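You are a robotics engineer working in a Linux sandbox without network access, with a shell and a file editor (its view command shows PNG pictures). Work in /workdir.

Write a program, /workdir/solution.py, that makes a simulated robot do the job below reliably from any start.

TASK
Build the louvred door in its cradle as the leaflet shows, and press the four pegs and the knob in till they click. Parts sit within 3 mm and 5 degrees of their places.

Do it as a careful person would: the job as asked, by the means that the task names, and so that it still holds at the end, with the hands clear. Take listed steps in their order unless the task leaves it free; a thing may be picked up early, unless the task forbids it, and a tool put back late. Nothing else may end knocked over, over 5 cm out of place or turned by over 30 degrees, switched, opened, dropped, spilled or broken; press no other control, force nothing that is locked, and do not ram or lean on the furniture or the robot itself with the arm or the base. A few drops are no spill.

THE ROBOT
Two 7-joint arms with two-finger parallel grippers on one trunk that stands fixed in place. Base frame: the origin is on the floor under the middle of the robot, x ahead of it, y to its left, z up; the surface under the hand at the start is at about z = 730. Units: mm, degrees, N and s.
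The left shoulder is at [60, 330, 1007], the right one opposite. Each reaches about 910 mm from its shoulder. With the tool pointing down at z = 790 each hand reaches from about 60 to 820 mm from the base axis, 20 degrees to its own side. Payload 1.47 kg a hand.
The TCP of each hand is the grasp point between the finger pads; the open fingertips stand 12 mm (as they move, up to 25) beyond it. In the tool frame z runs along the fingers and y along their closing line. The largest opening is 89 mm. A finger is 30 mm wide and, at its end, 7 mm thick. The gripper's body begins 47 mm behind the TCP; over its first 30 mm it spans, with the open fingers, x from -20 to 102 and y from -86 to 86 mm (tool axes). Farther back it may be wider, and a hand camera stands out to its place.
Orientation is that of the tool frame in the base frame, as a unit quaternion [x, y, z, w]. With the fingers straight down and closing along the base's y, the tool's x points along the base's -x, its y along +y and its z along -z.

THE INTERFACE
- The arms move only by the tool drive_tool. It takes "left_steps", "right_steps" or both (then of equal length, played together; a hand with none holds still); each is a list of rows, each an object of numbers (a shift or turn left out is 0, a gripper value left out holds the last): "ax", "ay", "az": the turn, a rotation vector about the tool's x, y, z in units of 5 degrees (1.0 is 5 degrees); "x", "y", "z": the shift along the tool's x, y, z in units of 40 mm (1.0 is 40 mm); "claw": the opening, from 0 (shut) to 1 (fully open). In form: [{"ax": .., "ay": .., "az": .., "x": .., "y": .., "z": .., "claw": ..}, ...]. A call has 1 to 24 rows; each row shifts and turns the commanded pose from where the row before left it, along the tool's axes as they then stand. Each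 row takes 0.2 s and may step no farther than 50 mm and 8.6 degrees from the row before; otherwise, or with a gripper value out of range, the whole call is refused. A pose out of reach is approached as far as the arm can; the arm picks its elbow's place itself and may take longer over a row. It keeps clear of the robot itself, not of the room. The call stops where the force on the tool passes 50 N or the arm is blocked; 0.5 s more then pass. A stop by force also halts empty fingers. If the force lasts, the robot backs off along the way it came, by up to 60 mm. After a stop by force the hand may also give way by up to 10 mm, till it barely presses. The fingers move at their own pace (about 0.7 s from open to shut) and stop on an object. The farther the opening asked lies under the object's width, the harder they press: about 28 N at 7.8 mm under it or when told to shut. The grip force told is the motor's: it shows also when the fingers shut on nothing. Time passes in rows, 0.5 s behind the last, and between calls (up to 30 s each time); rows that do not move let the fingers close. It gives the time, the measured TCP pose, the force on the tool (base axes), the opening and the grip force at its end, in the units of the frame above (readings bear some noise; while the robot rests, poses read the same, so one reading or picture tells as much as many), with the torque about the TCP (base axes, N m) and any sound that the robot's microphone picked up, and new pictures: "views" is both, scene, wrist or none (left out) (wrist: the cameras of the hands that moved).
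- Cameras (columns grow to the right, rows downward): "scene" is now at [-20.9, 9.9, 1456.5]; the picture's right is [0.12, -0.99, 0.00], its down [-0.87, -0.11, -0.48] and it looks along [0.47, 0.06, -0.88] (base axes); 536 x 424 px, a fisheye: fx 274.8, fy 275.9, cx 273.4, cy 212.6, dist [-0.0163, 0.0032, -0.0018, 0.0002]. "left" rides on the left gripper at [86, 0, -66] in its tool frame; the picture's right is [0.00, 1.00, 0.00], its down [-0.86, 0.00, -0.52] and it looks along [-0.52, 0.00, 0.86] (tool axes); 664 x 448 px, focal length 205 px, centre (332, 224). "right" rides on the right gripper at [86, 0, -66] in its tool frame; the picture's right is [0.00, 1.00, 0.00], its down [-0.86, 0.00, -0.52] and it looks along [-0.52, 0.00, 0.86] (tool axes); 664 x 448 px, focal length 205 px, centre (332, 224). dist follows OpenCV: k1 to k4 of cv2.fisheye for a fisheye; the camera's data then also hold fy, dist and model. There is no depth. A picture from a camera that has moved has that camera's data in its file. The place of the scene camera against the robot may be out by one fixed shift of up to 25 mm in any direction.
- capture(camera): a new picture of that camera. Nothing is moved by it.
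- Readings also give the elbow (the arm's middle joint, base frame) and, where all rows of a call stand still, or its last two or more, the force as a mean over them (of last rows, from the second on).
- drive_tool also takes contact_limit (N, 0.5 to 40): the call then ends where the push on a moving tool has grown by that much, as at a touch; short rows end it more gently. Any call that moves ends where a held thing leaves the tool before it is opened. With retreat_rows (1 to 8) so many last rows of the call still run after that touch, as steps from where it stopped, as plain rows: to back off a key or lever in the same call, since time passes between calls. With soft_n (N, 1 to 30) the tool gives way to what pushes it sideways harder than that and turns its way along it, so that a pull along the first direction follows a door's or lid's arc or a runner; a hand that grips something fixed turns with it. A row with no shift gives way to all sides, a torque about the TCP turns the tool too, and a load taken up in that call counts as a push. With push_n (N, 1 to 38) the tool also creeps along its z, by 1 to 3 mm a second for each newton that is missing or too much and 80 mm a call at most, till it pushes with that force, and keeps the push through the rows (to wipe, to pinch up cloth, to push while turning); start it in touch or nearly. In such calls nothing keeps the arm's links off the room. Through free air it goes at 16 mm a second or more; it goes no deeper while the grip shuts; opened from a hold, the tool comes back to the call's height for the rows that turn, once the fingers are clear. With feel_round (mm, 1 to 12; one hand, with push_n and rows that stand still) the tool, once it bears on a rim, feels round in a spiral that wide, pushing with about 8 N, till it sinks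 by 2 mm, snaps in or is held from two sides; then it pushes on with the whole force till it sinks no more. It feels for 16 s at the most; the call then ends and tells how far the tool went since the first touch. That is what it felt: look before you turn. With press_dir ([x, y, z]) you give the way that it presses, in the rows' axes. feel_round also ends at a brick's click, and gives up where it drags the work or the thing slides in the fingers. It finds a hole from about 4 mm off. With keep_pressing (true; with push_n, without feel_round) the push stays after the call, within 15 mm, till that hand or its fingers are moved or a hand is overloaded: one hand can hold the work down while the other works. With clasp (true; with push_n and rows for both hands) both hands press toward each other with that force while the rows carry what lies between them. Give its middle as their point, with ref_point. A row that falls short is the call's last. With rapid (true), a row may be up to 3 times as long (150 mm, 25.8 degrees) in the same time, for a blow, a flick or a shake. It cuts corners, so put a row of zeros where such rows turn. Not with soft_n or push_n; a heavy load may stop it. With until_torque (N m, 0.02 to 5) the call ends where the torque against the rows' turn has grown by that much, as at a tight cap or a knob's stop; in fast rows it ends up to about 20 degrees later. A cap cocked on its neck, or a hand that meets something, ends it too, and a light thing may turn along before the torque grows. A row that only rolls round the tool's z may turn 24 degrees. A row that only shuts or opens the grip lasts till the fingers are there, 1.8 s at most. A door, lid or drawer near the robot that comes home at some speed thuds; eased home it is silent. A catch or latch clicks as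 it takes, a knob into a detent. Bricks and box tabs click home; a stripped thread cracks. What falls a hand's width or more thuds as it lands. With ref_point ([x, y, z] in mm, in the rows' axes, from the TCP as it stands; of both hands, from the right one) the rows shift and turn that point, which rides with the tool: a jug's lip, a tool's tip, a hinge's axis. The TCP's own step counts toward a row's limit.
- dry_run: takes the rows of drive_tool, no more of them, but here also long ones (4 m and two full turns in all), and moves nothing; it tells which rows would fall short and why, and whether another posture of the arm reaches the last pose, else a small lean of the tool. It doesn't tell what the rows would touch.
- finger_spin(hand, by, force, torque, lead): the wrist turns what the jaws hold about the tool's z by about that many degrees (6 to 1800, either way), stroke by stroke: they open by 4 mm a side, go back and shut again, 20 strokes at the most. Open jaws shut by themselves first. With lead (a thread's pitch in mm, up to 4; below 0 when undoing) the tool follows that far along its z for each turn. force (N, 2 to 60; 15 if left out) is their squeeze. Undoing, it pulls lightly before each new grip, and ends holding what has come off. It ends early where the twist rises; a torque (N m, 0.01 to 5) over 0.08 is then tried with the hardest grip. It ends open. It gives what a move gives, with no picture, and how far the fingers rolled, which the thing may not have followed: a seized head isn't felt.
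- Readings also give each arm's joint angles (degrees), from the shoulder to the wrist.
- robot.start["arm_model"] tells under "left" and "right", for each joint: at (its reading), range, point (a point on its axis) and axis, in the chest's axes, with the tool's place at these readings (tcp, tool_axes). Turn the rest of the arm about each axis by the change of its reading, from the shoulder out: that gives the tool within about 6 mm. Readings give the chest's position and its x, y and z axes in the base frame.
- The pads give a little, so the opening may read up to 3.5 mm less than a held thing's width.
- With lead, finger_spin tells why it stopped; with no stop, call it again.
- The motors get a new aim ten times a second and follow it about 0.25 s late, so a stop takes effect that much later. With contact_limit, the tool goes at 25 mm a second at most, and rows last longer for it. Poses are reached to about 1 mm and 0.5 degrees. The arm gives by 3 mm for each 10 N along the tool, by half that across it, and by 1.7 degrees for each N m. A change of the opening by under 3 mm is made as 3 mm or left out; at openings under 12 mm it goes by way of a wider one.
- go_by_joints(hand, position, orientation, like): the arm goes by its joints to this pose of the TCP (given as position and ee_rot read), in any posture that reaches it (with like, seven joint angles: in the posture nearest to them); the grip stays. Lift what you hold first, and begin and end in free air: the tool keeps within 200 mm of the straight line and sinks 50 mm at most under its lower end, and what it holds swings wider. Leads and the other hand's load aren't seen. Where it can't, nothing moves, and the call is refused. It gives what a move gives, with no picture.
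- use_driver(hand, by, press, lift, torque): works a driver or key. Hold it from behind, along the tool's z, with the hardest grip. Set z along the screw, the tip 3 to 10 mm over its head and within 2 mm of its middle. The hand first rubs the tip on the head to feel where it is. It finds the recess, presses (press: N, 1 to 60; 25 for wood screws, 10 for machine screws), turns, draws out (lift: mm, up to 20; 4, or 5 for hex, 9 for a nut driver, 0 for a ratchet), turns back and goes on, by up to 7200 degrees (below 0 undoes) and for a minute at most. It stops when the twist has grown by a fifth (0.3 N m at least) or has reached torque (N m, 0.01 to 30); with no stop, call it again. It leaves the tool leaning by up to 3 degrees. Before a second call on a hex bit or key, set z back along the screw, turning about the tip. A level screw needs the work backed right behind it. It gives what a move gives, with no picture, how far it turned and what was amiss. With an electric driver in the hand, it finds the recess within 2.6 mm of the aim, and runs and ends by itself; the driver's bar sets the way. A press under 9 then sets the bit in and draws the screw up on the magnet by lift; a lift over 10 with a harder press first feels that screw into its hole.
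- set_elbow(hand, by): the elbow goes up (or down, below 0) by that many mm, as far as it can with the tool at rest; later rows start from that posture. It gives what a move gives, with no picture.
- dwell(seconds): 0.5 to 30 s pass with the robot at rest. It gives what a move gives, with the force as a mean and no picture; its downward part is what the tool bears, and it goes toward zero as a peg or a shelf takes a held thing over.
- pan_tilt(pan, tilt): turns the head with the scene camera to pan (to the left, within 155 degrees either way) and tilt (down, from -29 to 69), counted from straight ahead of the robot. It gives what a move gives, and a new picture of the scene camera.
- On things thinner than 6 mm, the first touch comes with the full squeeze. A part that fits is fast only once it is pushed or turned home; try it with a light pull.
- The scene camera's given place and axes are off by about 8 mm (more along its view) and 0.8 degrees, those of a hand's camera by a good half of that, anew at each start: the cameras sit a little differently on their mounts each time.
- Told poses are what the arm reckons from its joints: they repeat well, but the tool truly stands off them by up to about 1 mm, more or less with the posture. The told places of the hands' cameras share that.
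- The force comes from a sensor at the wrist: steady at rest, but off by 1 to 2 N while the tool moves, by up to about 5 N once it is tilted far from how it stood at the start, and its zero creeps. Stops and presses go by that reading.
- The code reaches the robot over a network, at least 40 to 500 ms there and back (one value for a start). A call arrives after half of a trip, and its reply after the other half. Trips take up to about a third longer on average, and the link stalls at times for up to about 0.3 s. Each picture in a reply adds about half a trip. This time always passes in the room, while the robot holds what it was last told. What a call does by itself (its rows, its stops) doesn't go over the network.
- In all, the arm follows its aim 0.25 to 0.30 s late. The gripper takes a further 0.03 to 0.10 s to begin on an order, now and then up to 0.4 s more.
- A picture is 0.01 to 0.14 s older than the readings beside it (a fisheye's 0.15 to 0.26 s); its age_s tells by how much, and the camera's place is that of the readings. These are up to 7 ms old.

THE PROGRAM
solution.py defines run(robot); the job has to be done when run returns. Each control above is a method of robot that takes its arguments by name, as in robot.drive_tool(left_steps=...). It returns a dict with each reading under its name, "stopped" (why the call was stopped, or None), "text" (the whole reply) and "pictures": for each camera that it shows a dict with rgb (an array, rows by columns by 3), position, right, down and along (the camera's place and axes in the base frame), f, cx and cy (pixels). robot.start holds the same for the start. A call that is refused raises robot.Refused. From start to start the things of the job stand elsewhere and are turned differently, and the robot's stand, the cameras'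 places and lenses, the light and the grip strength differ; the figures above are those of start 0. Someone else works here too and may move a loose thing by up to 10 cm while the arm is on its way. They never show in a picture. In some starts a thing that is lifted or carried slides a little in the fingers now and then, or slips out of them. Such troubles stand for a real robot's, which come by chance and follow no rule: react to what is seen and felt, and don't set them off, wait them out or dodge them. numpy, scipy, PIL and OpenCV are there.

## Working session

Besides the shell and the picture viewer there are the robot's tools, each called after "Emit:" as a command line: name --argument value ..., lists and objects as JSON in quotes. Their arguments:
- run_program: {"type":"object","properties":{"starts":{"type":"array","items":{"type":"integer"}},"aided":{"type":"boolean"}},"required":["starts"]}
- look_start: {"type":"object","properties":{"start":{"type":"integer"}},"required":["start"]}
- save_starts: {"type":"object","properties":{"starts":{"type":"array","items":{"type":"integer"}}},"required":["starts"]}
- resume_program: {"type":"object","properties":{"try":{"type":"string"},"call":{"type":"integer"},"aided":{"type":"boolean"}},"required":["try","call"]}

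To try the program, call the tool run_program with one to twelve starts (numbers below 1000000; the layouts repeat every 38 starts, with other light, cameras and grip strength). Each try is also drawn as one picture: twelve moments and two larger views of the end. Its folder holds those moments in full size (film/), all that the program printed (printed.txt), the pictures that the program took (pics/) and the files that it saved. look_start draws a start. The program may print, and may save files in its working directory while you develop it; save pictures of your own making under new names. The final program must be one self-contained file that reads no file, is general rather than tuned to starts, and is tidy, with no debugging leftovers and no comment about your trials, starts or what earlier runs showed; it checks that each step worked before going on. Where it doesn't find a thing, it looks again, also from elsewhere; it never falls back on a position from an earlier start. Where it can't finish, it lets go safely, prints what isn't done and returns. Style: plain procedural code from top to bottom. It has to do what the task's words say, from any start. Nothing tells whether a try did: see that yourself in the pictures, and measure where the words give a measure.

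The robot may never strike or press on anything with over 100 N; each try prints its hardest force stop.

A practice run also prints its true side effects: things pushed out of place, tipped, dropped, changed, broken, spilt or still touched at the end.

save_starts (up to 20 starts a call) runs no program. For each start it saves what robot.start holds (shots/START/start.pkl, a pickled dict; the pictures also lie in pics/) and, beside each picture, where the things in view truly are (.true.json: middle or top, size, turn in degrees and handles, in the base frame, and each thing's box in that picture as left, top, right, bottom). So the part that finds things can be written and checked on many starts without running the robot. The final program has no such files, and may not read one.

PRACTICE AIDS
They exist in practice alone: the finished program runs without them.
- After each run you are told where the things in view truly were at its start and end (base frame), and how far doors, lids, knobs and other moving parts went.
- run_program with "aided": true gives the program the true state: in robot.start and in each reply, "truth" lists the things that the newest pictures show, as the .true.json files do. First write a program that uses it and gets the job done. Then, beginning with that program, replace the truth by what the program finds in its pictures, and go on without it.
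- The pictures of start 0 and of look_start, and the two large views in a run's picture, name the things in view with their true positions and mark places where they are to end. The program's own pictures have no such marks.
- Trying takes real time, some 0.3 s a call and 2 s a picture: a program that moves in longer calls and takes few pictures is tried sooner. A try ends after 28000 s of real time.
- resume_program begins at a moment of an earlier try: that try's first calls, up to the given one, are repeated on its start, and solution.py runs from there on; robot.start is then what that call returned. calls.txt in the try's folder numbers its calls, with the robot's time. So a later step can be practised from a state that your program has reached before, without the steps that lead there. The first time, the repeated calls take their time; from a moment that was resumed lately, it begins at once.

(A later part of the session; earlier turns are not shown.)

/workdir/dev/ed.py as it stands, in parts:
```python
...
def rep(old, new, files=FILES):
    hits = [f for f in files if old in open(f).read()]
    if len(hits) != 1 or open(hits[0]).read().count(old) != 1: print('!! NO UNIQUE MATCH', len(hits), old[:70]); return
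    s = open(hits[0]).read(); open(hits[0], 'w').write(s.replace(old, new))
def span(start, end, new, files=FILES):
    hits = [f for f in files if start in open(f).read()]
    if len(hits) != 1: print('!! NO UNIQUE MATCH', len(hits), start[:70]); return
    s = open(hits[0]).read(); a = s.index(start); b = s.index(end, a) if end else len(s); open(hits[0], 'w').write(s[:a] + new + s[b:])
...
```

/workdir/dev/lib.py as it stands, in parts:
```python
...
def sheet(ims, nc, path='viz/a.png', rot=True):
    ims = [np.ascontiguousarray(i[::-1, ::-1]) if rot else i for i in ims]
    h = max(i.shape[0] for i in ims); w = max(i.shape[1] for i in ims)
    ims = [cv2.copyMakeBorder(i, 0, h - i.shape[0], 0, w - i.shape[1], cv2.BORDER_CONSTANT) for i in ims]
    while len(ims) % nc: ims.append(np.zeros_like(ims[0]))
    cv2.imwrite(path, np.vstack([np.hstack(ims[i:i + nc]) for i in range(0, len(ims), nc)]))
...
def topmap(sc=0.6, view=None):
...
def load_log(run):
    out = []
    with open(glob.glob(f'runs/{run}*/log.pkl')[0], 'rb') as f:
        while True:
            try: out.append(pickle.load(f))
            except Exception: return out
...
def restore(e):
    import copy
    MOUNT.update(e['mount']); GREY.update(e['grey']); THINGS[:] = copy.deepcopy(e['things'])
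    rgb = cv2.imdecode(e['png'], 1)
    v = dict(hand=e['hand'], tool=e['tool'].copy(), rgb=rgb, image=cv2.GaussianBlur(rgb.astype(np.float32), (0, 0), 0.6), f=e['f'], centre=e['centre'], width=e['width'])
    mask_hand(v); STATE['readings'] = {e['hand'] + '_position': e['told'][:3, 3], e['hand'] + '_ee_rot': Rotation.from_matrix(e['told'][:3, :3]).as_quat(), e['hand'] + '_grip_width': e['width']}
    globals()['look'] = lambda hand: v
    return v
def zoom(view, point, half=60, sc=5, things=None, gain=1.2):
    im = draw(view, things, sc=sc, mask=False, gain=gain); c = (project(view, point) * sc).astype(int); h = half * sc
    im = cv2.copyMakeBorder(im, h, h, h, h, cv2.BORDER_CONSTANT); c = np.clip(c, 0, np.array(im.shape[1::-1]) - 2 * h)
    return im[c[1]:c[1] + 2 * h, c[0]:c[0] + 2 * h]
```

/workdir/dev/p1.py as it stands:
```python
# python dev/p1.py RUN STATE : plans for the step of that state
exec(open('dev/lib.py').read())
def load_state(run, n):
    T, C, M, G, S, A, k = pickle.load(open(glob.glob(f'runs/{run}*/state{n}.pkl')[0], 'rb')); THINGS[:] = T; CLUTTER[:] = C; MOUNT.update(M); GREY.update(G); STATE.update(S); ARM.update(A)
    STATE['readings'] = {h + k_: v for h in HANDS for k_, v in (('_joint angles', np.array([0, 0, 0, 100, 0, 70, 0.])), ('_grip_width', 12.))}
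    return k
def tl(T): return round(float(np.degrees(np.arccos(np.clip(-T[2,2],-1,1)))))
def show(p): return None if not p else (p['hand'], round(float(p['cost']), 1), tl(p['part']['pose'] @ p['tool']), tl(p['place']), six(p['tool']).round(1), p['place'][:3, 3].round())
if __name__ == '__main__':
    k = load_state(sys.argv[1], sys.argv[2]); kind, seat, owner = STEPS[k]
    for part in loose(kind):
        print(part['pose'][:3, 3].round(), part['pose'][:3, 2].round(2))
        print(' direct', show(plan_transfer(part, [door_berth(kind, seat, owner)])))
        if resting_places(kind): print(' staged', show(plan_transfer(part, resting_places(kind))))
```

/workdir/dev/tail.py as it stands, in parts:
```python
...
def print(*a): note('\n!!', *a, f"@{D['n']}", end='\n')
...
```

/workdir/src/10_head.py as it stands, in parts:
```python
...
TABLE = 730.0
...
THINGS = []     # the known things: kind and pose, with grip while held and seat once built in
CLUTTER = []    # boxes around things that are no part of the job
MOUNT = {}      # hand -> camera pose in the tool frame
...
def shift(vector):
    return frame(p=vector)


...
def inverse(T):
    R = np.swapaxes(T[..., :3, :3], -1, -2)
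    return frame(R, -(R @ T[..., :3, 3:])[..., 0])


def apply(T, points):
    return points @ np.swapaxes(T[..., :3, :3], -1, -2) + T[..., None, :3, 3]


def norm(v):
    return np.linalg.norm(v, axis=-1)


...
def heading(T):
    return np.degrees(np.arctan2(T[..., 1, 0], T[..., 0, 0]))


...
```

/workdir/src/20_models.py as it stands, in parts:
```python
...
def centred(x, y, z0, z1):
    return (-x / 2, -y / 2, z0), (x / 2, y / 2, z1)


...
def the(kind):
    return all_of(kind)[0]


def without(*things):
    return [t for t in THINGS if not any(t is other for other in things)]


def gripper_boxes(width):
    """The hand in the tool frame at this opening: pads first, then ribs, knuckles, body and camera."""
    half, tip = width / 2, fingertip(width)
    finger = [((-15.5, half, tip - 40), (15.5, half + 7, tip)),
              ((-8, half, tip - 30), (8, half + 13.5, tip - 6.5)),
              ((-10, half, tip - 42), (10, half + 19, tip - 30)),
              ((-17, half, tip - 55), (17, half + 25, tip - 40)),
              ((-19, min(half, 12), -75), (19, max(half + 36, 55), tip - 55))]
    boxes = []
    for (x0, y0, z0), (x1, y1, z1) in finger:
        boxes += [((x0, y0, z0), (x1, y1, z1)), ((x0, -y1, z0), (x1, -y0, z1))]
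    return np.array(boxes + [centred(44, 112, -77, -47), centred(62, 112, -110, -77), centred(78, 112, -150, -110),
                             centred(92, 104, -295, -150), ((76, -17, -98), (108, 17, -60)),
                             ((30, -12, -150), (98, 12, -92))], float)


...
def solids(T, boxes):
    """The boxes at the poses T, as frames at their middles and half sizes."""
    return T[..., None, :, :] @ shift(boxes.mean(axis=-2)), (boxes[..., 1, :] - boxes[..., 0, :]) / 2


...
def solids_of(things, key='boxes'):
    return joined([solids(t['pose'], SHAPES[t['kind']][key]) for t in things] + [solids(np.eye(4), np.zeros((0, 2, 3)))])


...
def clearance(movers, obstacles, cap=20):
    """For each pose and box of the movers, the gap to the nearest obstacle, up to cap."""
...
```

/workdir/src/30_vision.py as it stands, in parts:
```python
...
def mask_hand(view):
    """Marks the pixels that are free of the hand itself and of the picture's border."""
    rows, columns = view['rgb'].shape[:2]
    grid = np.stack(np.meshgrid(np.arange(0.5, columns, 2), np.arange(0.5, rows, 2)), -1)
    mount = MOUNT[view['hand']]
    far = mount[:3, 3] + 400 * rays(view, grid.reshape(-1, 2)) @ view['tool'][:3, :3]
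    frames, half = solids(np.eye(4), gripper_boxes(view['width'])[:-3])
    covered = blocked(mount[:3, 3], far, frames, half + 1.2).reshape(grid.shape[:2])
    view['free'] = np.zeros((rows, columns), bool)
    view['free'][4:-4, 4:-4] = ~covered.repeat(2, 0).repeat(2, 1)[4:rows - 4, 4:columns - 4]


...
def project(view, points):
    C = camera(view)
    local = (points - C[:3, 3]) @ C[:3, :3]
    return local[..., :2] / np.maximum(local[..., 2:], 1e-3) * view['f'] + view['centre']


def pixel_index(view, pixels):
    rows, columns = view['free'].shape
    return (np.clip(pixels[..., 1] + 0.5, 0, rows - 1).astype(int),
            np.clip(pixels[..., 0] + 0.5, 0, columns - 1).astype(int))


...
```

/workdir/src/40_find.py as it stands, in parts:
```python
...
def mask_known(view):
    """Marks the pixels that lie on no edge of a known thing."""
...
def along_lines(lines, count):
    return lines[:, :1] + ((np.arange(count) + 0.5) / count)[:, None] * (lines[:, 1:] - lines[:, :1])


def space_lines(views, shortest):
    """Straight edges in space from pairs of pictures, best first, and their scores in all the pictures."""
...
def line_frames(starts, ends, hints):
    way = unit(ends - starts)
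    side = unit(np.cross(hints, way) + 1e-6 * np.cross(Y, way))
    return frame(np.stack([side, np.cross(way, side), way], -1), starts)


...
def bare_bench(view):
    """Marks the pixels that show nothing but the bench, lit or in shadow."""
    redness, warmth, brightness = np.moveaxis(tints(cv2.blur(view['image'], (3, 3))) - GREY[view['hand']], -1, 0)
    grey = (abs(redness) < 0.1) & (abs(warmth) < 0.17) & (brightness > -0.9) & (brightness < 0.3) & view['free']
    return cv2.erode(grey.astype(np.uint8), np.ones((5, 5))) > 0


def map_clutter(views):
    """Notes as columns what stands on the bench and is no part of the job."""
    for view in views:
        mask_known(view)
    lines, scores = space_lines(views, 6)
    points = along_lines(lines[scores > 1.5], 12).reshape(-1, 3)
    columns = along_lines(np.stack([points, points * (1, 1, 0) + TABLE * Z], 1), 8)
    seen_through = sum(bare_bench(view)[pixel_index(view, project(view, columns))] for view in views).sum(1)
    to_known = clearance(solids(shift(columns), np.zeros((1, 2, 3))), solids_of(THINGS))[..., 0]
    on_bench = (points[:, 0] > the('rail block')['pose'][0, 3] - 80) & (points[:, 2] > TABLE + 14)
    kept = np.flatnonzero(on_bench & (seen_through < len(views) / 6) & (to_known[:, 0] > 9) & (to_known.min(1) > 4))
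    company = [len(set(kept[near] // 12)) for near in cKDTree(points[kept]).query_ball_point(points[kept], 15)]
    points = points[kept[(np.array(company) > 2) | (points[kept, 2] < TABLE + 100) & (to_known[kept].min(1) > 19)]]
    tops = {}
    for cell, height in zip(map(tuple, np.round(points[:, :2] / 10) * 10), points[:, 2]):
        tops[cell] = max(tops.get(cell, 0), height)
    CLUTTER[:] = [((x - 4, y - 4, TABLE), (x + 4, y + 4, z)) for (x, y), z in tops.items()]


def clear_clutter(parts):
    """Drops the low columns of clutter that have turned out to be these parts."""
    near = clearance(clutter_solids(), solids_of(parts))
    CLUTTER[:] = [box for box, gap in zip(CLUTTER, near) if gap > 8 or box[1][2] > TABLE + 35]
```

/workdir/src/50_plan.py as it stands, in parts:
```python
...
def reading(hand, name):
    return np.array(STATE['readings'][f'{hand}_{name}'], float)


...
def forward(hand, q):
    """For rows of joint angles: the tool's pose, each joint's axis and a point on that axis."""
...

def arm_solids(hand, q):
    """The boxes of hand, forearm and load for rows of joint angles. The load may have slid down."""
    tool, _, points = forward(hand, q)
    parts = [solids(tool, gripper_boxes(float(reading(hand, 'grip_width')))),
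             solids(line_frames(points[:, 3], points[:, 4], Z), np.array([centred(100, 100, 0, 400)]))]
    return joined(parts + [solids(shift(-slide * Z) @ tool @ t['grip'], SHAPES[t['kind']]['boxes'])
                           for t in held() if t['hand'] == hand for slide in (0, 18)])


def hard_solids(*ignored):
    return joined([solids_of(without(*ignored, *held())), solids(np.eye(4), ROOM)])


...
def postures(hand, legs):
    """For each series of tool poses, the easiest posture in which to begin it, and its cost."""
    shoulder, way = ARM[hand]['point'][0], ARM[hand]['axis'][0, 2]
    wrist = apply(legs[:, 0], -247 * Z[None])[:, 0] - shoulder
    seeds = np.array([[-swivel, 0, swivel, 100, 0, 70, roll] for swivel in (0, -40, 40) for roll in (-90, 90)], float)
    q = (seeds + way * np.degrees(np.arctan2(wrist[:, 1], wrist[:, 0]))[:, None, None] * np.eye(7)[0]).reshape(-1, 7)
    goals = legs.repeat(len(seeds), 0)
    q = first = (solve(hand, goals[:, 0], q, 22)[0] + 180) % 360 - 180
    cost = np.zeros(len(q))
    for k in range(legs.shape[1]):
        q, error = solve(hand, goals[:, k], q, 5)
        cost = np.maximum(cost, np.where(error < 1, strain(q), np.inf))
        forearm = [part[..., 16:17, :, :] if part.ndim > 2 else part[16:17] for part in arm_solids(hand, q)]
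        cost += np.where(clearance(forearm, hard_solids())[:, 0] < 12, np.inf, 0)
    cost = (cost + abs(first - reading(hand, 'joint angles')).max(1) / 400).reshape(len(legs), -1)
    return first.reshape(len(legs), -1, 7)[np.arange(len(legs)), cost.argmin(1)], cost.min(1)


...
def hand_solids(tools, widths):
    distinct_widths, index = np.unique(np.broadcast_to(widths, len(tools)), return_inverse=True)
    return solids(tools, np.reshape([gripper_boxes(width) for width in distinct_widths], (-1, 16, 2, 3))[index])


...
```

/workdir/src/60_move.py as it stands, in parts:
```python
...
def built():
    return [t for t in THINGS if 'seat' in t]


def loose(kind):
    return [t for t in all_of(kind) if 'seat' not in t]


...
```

View /workdir/viz/a.png

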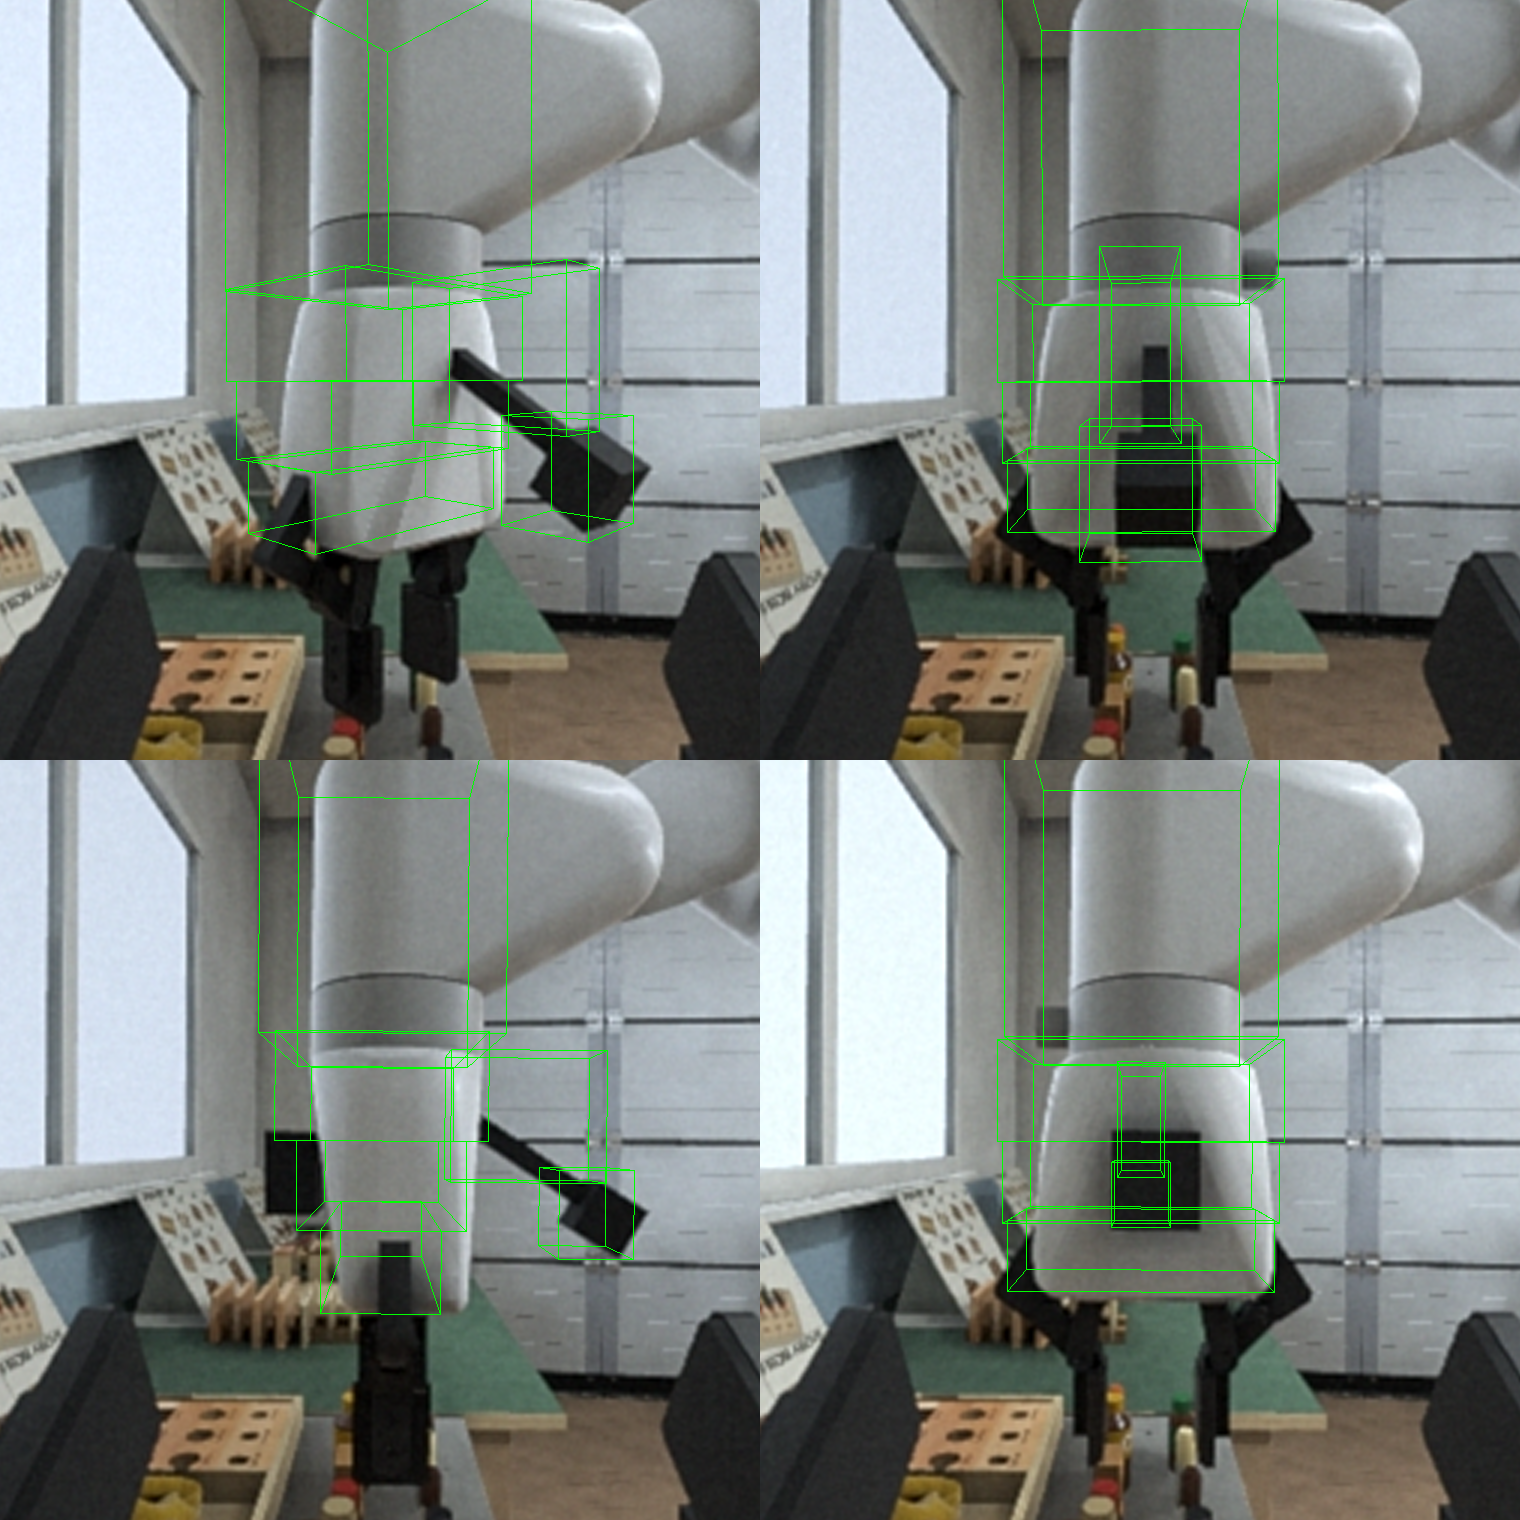

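```bash
cd /workdir && grep -n "16\b" src/50_plan.py src/30_vision.py src/60_move.py src/70_job.py | cut -c1-170; python - <<'E'
exec(open('dev/ed.py').read())
rep("""              ((-19, min(half, 12), -75), (19, max(half + 36, 55), tip - 55))]""","""              ((-19, min(half, 12), -75), (19, max(half + 36, 55), tip - 55)),
              ((-8, half, -66), (8, 56 + 0.7 * half, tip - 62))]""")
rep("""    return np.array(boxes + [centred(44, 112, -77, -47), centred(62, 112, -110, -77), centred(78, 112, -150, -110),
                             centred(92, 104, -295, -150), ((76, -17, -98), (108, 17, -60)),
                             ((30, -12, -150), (98, 12, -92))], float)""","""    body = [((-22, -56, -77), (27, 56, -47)), ((-31, -56, -110), (37, 56, -77)), centred(80, 112, -150, -110),
            centred(92, 108, -295, -150), ((-56, -17, -121), (-20, 17, -81))]
    return np.array(boxes + body + [((76, -17, -98), (111, 17, -60)), ((30, -12, -150), (98, 12, -92))], float)""")
rep("gripper_boxes(view['width'])[:-3]","gripper_boxes(view['width'])[:-4]")
rep("""    return solids(tools, np.reshape([gripper_boxes(width) for width in distinct_widths], (-1, 16, 2, 3))[index])""","""    return solids(tools, np.reshape([gripper_boxes(width) for width in distinct_widths], (-1, *gripper_boxes(0).shape))[index])""")
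rep("""    tool, _, points = forward(hand, q)
    parts = [solids(tool, gripper_boxes(float(reading(hand, 'grip_width')))),
             solids(line_frames(points[:, 3], points[:, 4], Z), np.array([centred(100, 100, 0, 400)]))]
""","""    tool = forward(hand, q)[0]
    parts = [solids(tool, gripper_boxes(float(reading(hand, 'grip_width')))), forearm_solids(hand, q)]
""")
rep("""def arm_solids(hand, q):""","""def forearm_solids(hand, q):
    joints = forward(hand, q)[2]
    return solids(line_frames(joints[:, 3], joints[:, 4], Z), np.array([centred(100, 100, 0, 400)]))


def arm_solids(hand, q):""")
rep("""        forearm = [part[..., 16:17, :, :] if part.ndim > 2 else part[16:17] for part in arm_solids(hand, q)]
        cost += np.where(clearance(forearm, hard_solids())[:, 0] < 12, np.inf, 0)""","""        cost += np.where(clearance(forearm_solids(hand, q), hard_solids())[:, 0] < 12, np.inf, 0)""")
span("def map_clutter(views):","def clear_clutter",'''def seen_through(views, points):
    """In how many pictures the bare bench shows behind each point."""
    return sum(bare_bench(view)[pixel_index(view, project(view, points))] for view in views)


def map_clutter(views):
    """Notes as columns what stands on the bench and is no part of the job. Tall things reach up to where the view is free."""
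    for view in views:
        mask_known(view)
    lines, scores = space_lines(views, 6)
    points = along_lines(lines[scores > 1.5], 12).reshape(-1, 3)
    columns = along_lines(np.stack([points, points * (1, 1, 0) + TABLE * Z], 1), 8)
    solid = seen_through(views, columns).sum(1) < len(views) / 6
    to_known = clearance(solids(shift(columns), np.zeros((1, 2, 3))), solids_of(THINGS))[..., 0]
    on_bench = (points[:, 0] > the('rail block')['pose'][0, 3] - 80) & (points[:, 2] > TABLE + 14)
    kept = np.flatnonzero(on_bench & solid & (to_known[:, 0] > 9) & (to_known.min(1) > 4))
    company = [len(set(kept[near] // 12)) for near in cKDTree(points[kept]).query_ball_point(points[kept], 15)]
    points = points[kept[(np.array(company) > 2) | (points[kept, 2] < TABLE + 100) & (to_known[kept].min(1) > 19)]]
    hidden = seen_through(views, points[:, None] + np.arange(5, 55, 5)[:, None] * Z) == 0
    points[:, 2] += 5 * np.cumprod(hidden, axis=1).sum(1) * (points[:, 2] > TABLE + 55)
    tops = {}
    for cell, height in zip(map(tuple, np.round(points[:, :2] / 10) * 10), points[:, 2]):
        tops[cell] = max(tops.get(cell, 0), height)
    CLUTTER[:] = [((x - 4, y - 4, TABLE), (x + 4, y + 4, z)) for (x, y), z in tops.items()]


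''')
E
cat dev/ed.py; sed -n '/^def topmap/,/^def /p' dev/lib.py; sed -n '/^def restore/,/^def /p' dev/lib.py
```

```text
src/50_plan.py:93:        forearm = [part[..., 16:17, :, :] if part.ndim > 2 else part[16:17] for part in arm_solids(hand, q)]
src/50_plan.py:127:    for margin, scatter in ((18, 0), (16, 40), (12, 60), (9, 80), (6, 80))[len(refused) > 1:]:
src/50_plan.py:208:    return solids(tools, np.reshape([gripper_boxes(width) for width in distinct_widths], (-1, 16, 2, 3))[index])
src/50_plan.py:355:    way, height = unit(move), lowest(thing['kind'], thing['pose']) + (16 if 'block' in thing['kind'] else 1.5)
src/70_job.py:274:         + [('peg', frame(PINNED, (-13, y, z)), stile) for z, stile in ((216, 'knob stile'), (72, 'hinge stile')) for y in RAIL_Y]
src/70_job.py:317:            for side in (-90, 90) for yaw in range(0, 360, 10) for aside in (-7, 0, 7) for lead in (8, 12, 16)]
import glob
FILES = sorted(glob.glob('/workdir/src/*.py'))
def rep(old, new, files=FILES):
    hits = [f for f in files if old in open(f).read()]
    if len(hits) != 1 or open(hits[0]).read().count(old) != 1: print('!! NO UNIQUE MATCH', len(hits), old[:70]); return
    s = open(hits[0]).read(); open(hits[0], 'w').write(s.replace(old, new))
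def span(start, end, new, files=FILES):
    hits = [f for f in files if start in open(f).read()]
    if len(hits) != 1: print('!! NO UNIQUE MATCH', len(hits), start[:70]); return
    s = open(hits[0]).read(); a = s.index(start); b = s.index(end, a) if end else len(s); open(hits[0], 'w').write(s[:a] + new + s[b:])
TAIL = ['/workdir/dev/tail.py']
def topmap(sc=0.6, view=None):
    im = np.zeros((int(780 * sc), int(1340 * sc), 3), np.uint8)
    px = lambda p: np.stack([(710 - p[..., 1]) * sc, (920 - p[..., 0]) * sc], -1).astype(np.int32)
    for lo, hi in sorted(CLUTTER, key=lambda b: b[1][2]):
        c = cv2.applyColorMap(np.uint8([[np.clip((hi[2] - 730) / 250 * 255, 0, 255)]]), cv2.COLORMAP_JET)[0, 0].tolist()
        cv2.rectangle(im, px(np.array(lo)).tolist(), px(np.array(hi)).tolist(), c, -1)
    for F, h in zip(*solids_of(THINGS)):
        cv2.polylines(im, [cv2.convexHull(px(apply(F, np.array(list(itertools.product((-1, 1), repeat=3))) * h)))], True, (255, 255, 255), 1)
    return im
def load_log(run):
def restore(e):
    import copy
    MOUNT.update(e['mount']); GREY.update(e['grey']); THINGS[:] = copy.deepcopy(e['things'])
    rgb = cv2.imdecode(e['png'], 1)
    v = dict(hand=e['hand'], tool=e['tool'].copy(), rgb=rgb, image=cv2.GaussianBlur(rgb.astype(np.float32), (0, 0), 0.6), f=e['f'], centre=e['centre'], width=e['width'])
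    mask_hand(v); STATE['readings'] = {e['hand'] + '_position': e['told'][:3, 3], e['hand'] + '_ee_rot': Rotation.from_matrix(e['told'][:3, :3]).as_quat(), e['hand'] + '_grip_width': e['width']}
    globals()['look'] = lambda hand: v
    return v
def zoom(view, point, half=60, sc=5, things=None, gain=1.2):
```

```bash
cd /workdir && cat > dev/c6.py <<'E'
# clutter maps made anew from a survey's pictures: RUN state ...
exec(open("dev/q6.py").read().split("\nif __name__")[0])
ims=[]
for run,st in zip(sys.argv[1::2],sys.argv[2::2]):
    L=load_log(run); es=[e for e in L if e['n']<=int(st) and e['tag']=='survey'][-12:]; views=[restore(e) for e in es]
    load_state(run,st); old=topmap(0.42); o=np.array(CLUTTER); map_clutter(views); C=np.array(CLUTTER); ims+=[old,topmap(0.42)]
    b=the('rail block')['pose']
    for K in (o,C):
        p=apply(inverse(b),np.c_[K.mean(1)[:,:2],K[:,1,2]]); k=norm(p[:,:2]-(30,-185))<25; print(run,len(K),k.sum(),np.sort(p[k,2])[-6:].round(),end=' | ')
    print()
sheet(ims,2,rot=False)
E
python dev/c6.py 039_start27 35 039_start31 35 039_start17 35 039_start7 35
```

```text
039_start27 328 10 [52. 54. 55. 55. 57. 60.] | 039_start27 326 12 [55. 59. 61. 65. 65. 66.] | 
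039_start31 407 8 [54. 56. 56. 59. 68. 99.] | 039_start31 425 9 [ 53. 105. 106. 109. 118. 149.] | 
039_start17 450 8 [22. 22. 23. 39. 39. 39.] | 039_start17 474 8 [23. 24. 26. 39. 39. 39.] | 
039_start7 550 0 [] | 039_start7 525 0 [] | 
```

View /workdir/viz/a.png

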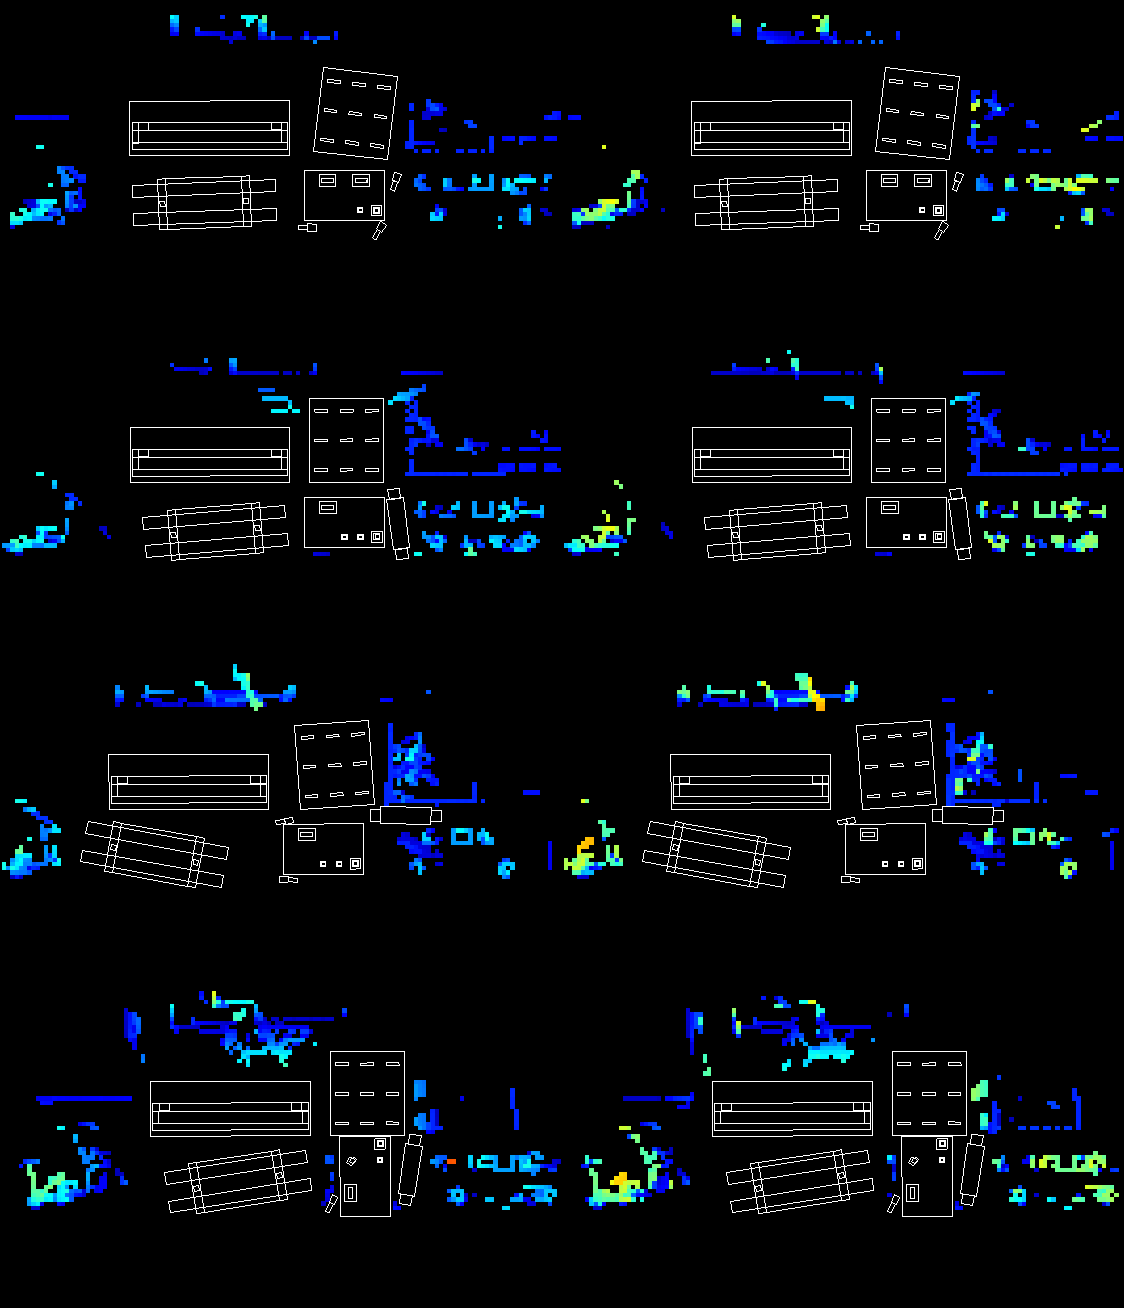

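```bash
cd /workdir && python - <<'E'
exec(open('dev/ed.py').read())
rep("""    hidden = seen_through(views, points[:, None] + np.arange(5, 55, 5)[:, None] * Z) == 0
    points[:, 2] += 5 * np.cumprod(hidden, axis=1).sum(1) * (points[:, 2] > TABLE + 55)
""","""    above = points[:, None] + np.arange(5, 65, 5)[:, None] * Z
    hidden = (seen_through(views, above) < 3) & (above[..., 2] < TABLE + 110) & (points[:, 2:] > TABLE + 50)
    points[:, 2] += 5 * np.cumprod(hidden, axis=1).sum(1)
""")
rep('''"""Notes as columns what stands on the bench and is no part of the job. Tall things reach up to where the view is free."""''','''"""Notes as columns what stands on the bench and is no part of the job. Rounded tops show no lines, so some height is added."""''')
E
python dev/c6.py 039_start27 35 039_start27 608 039_start31 35 038_start18 592 039_start35 35 039_start22 35
```

```text
039_start27 328 10 [52. 54. 55. 55. 57. 60.] | 039_start27 326 12 [105. 108. 108. 109. 110. 110.] | 
039_start27 309 12 [55. 56. 57. 59. 62. 63.] | 039_start27 293 12 [ 73. 106. 108. 109. 109. 109.] | 
039_start31 407 8 [54. 56. 56. 59. 68. 99.] | 039_start31 425 9 [106. 108. 109. 109. 109. 109.] | 
038_start18 567 7 [46. 54. 56. 57. 58. 96.] | 038_start18 554 7 [ 46. 108. 109. 109. 109. 109.] | 
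039_start35 628 9 [55. 55. 57. 59. 59. 75.] | 039_start35 625 11 [109. 109. 109. 109. 110. 110.] | 
039_start22 626 13 [107. 108. 108. 109. 109. 109.] | 039_start22 608 12 [110. 110. 110. 110. 110. 118.] | 
```

View /workdir/viz/a.png

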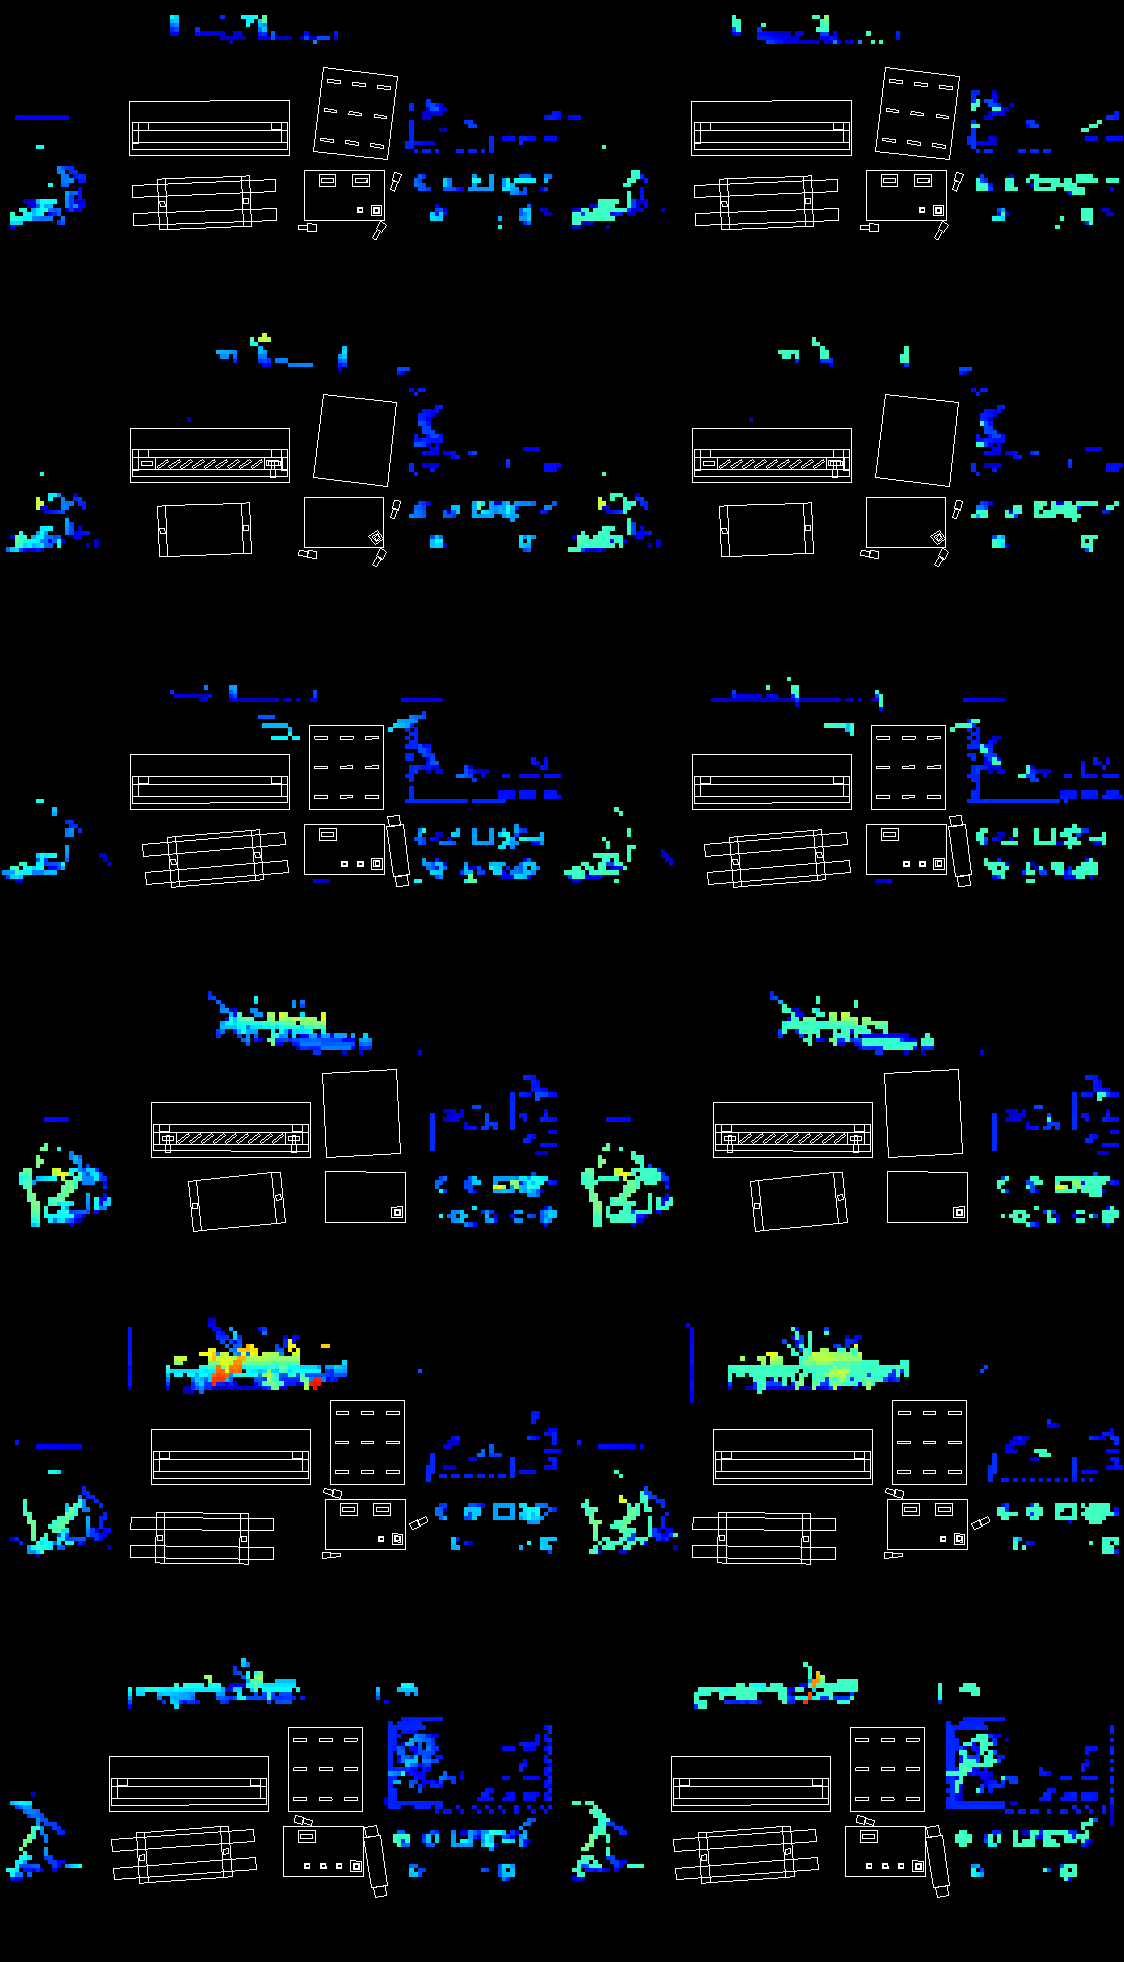

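```bash
cd /workdir && python - <<'E'
exec(open('dev/ed.py').read())
span("def seen_through(views, points):","def map_clutter","")
rep("""    solid = seen_through(views, columns).sum(1) < len(views) / 6
""","""    solid = sum(bare_bench(view)[pixel_index(view, project(view, columns))] for view in views).sum(1) < len(views) / 6
""")
span("    above = points[:, None] + np.arange(5, 65, 5)","    tops = {}","")
rep("""        tops[cell] = max(tops.get(cell, 0), height)
""","""        tops[cell] = max(tops.get(cell, 0), height, (TABLE + 108) * (height > TABLE + 50))
""")
rep('''Rounded tops show no lines, so some height is added."""''','''A rounded top shows no lines, so it is guessed."""''')
rep("CLUTTER[:] = C; MOUNT.update(M)","CLUTTER[:] = [(a, (b[0], b[1], max(b[2], 838 * (b[2] > 780)))) for a, b in C]; MOUNT.update(M)",['dev/p1.py'])
E
cat dev/q13.py | head -40; cat dev/q8.py | head -40; nproc
```

```text
# plays the rail steps on the model
exec(open("dev/q6.py").read().split("\nif __name__")[0])
for s in map(int, sys.argv[1:]):
    run = glob.glob(f'runs/03[456]_start{s}')[0][5:]; views = [restore(e) for e in load_log(run) if e['tag'] == 'survey']; load_state(run, 0); out = []; t0 = time.time()
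    for v in views: mask_hand(v)
    if len(loose('rail')) < 2: find_parts(views, ['rail']); map_clutter(views)
    the('hinge stile')['seat'] = STEPS[0][1]; level_door(); k = 1
    while loose('rail') and len(out) < 7:
        berths = [door_berth(*STEPS[k])]; parts = sorted(loose('rail'), key=lambda t: t['pose'][:3, 3] @ (0.2, -1, -3)); plan = plan_part(parts, berths); cost = plan['cost'] if plan else np.inf
        room = cost > TIGHT and plan_room(parts, berths, cost if cost < RASH else np.inf)
        if room:
            thing, move, hand, q, tool = room; out.append(f"{cost:.0f}:{thing['kind'][:6]}{move[:2].round().astype(int).tolist()}{hand[0]}".replace(' ', ''))
            displace(riders(thing), move); thing['shoved'] = thing.get('shoved', []) + [unit(move)]
        elif cost > RASH: out.append('FAIL'); break
        else:
            out.append(f"{cost:.0f}{plan['hand'][0]}w{plan['width']:.0f}t{tl(plan['pose'] @ plan['tool'])}>{tl(plan['place'])}" + 's' * ('staged' in plan))
            if 'staged' in plan: b = min(resting_places('rail'), key=lambda b: apart('rail', shift(-STAND_OFF * Z) @ plan['place'] @ inverse(plan['tool']), mouth_pose(b, 'rail')[0])); plan['part'].update(pose=b['owner']['pose'] @ b['pose'], stored=True)
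            else: plan['part']['seat'] = STEPS[k][1]; level_door(); k += 1
    print(s, *out, f'{time.time() - t0:.0f}s', flush=True)
# plays the peg steps of each layout on the model
exec(open("dev/q6.py").read().split("\nif __name__")[0])
for s in map(int, sys.argv[1:]):
    peg_world(s); out = []; t0 = time.time(); berths = [door_berth(*STEPS[16])]
    THINGS[:] = without(*[t for t in loose('peg') if t['pose'][2, 2] > 0.5])
    while loose('peg') and len(out) < 8:
        parts = loose('peg'); plan = plan_part(parts, berths); cost = plan['cost'] if plan else np.inf
        room = cost > TIGHT and plan_room(parts, berths, cost if cost < RASH else np.inf)
        if room:
            thing, move, hand, q, tool = room; out.append(f"{cost:.0f}:{thing['kind'][:4]}{move[:2].round().astype(int).tolist()}{hand[0]}t{tl(tool)}".replace(' ', ''))
            displace(riders(thing), move); thing['shoved'] = thing.get('shoved', []) + [unit(move)]
        elif cost > RASH: out.append('FAIL ' + ' '.join(in_block(t['pose']) for t in parts)); break
        else: out.append(brief(plan) + 's' * ('staged' in plan)); THINGS[:] = without(plan['part'])
    print(s, *out, f'{time.time() - t0:.0f}s', flush=True)
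2
```

```bash
cd /workdir && export OMP_NUM_THREADS=1 OPENBLAS_NUM_THREADS=1; (timeout 560 python dev/q13.py 15 17 18 19 22 23 26 30 31 > /tmp/a.txt 2>&1 &) ; timeout 560 python dev/q8.py 0 1 6 8 9 10 $(seq 11 37) > /tmp/b.txt 2>&1; cat /tmp/a.txt; echo; cat /tmp/b.txt
```

```text
15 5lw40t15>15 14lw10t52>45 8s

0 9les 10les 21s
Traceback (most recent call last):
  File "/workdir/dev/q8.py", line 4, in <module>
    peg_world(s); out = []; t0 = time.time(); berths = [door_berth(*STEPS[16])]
    ~~~~~~~~~^^^
  File "<string>", line 7, in peg_world
IndexError: list index out of range
```

```bash
cd /workdir && export OMP_NUM_THREADS=1 OPENBLAS_NUM_THREADS=1; timeout 570 python dev/q8.py $(seq 11 37) > /tmp/b.txt 2>&1; cat /tmp/a.txt; echo; cat /tmp/b.txt
```

```text
15 5lw40t15>15 14lw10t52>45 8s
17 5lw40t15>15 47:slatb[26,2]r 10rw28t1>0s 7rw40t30>60 13s
18 5lw40t15>15 7rw40t24>45 10s
19 7rw40t23>45 8rw28t30>60s 5rw40t15>15 12s
22 5lw40t15>15 12lw40t15>75 3s
23 5lw40t15>15 28lw28t1>0s 7rw40t45>45 7s
26 6lw40t15>15 5rw40t15>15 3s
30 5lw40t15>15 12lw10t15>75 5s
31 5lw40t15>15 15lw40t30>60 4s

11 9les 33res 30s
12 8rs 14res 23s
13 9les 33les 27s
14 9ls 11les 32res 50s
15 13l 2s
16 9les 35:rail[26,0]rt18 13l 39:rail[0,26]rt18 27l 86s
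17 9res 9res 16s
18 12l 3s
19 8rs 9rs 16s
20 9res 10ls 40:rail[0,26]rt18 17l 45s
21 0s
22 inf:rail[-26,0]rt0 8rs 32s
23 9ls inf:rail[-26,0]rt0 11r 25s
24 13l 20ls 33:rail[0,26]rt18 18l 43s
25 9les 26:rail[0,26]rt18 17l 30s
26 10res 9res 34:rail[0,26]rt18 14l 43s
27 9res 8ls 32res 57s
```

```bash
cd /workdir && cat > dev/c7.py <<'E'
exec(open("dev/q6.py").read().split("\nif __name__")[0])
L=load_log(sys.argv[1]); es=[e for e in L if e['n']<=int(sys.argv[2].rstrip('t')) and e['tag']=='survey'][-12:]
views=[restore(e) for e in es]; load_state(sys.argv[1],sys.argv[2]); p=loose(sys.argv[3])[0]['pose'][:3,3]
ims=[zoom(views[k],p,120,2,t) for t in ([],None) for k in (0,1,2)]
sheet(ims,3)
for t in without(*built()): print(t['kind'], t['pose'][:3,3].round(), heading(t['pose']).round())
E
python dev/c7.py 039_start23 431t slat; sed -n 266,276p runs/039_start23/cmd.txt | cut -c1-100
```

```text
cradle [495. 160. 730.] 0.0
rail block [ 355. -161.  730.] 0.0
slat block [ 550. -165.  731.] -0.0
rack [341. 181. 730.] -10.0
peg [ 320. -161.  760.] -0.0
knob [ 320. -237.  765.] 0.0
knob stile [307. 187. 763.] -10.0
slat [421. 186. 733.] -177.0
peg [272. -84. 736.] 144.0
peg [427. -77. 736.] -12.0
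266 538 dr r (620.4 -178.8 936.5) w21.6 f(0.2 0.0 0.3)  
267 540 dr r (619.6 -179.3 898.5) w21.6 f(0.2 0.1 0.4)  
268 542 dr r (620.2 -179.2 887.8) w21.6 f(0.3 0.2 0.3) 6 
269 544 dr r (620.5 -179.2 877.4) w21.6 f(-0.1 -0.1 0.3) 4 
270 546 dr r (620.4 -179.2 877.2) w6.0 f(-0.2 -0.2 0.1)  
271 547 dr r (620.2 -179.2 888.9) w6.0 f(0.1 0.0 0.1)  
272 548 dr r (620.1 -179.3 903.9) w6.0 f(0.1 0.1 -0.2)  
273 550 dr r (620.6 -178.9 924.7) w6.0 f(0.1 0.0 -0.1)  
274 552 go r (462.5 116.2 1080.8) w0.0 f(-0.2 0.3 0.2)  stopped (right hand): the held thing left th
275 554 dr r (462.7 115.7 1080.5) w12.0 f(-0.1 0.1 0.4)  
276 557 dr r (463.1 115.9 1119.4) w12.0 f(0.1 0.1 0.2) 8 
```

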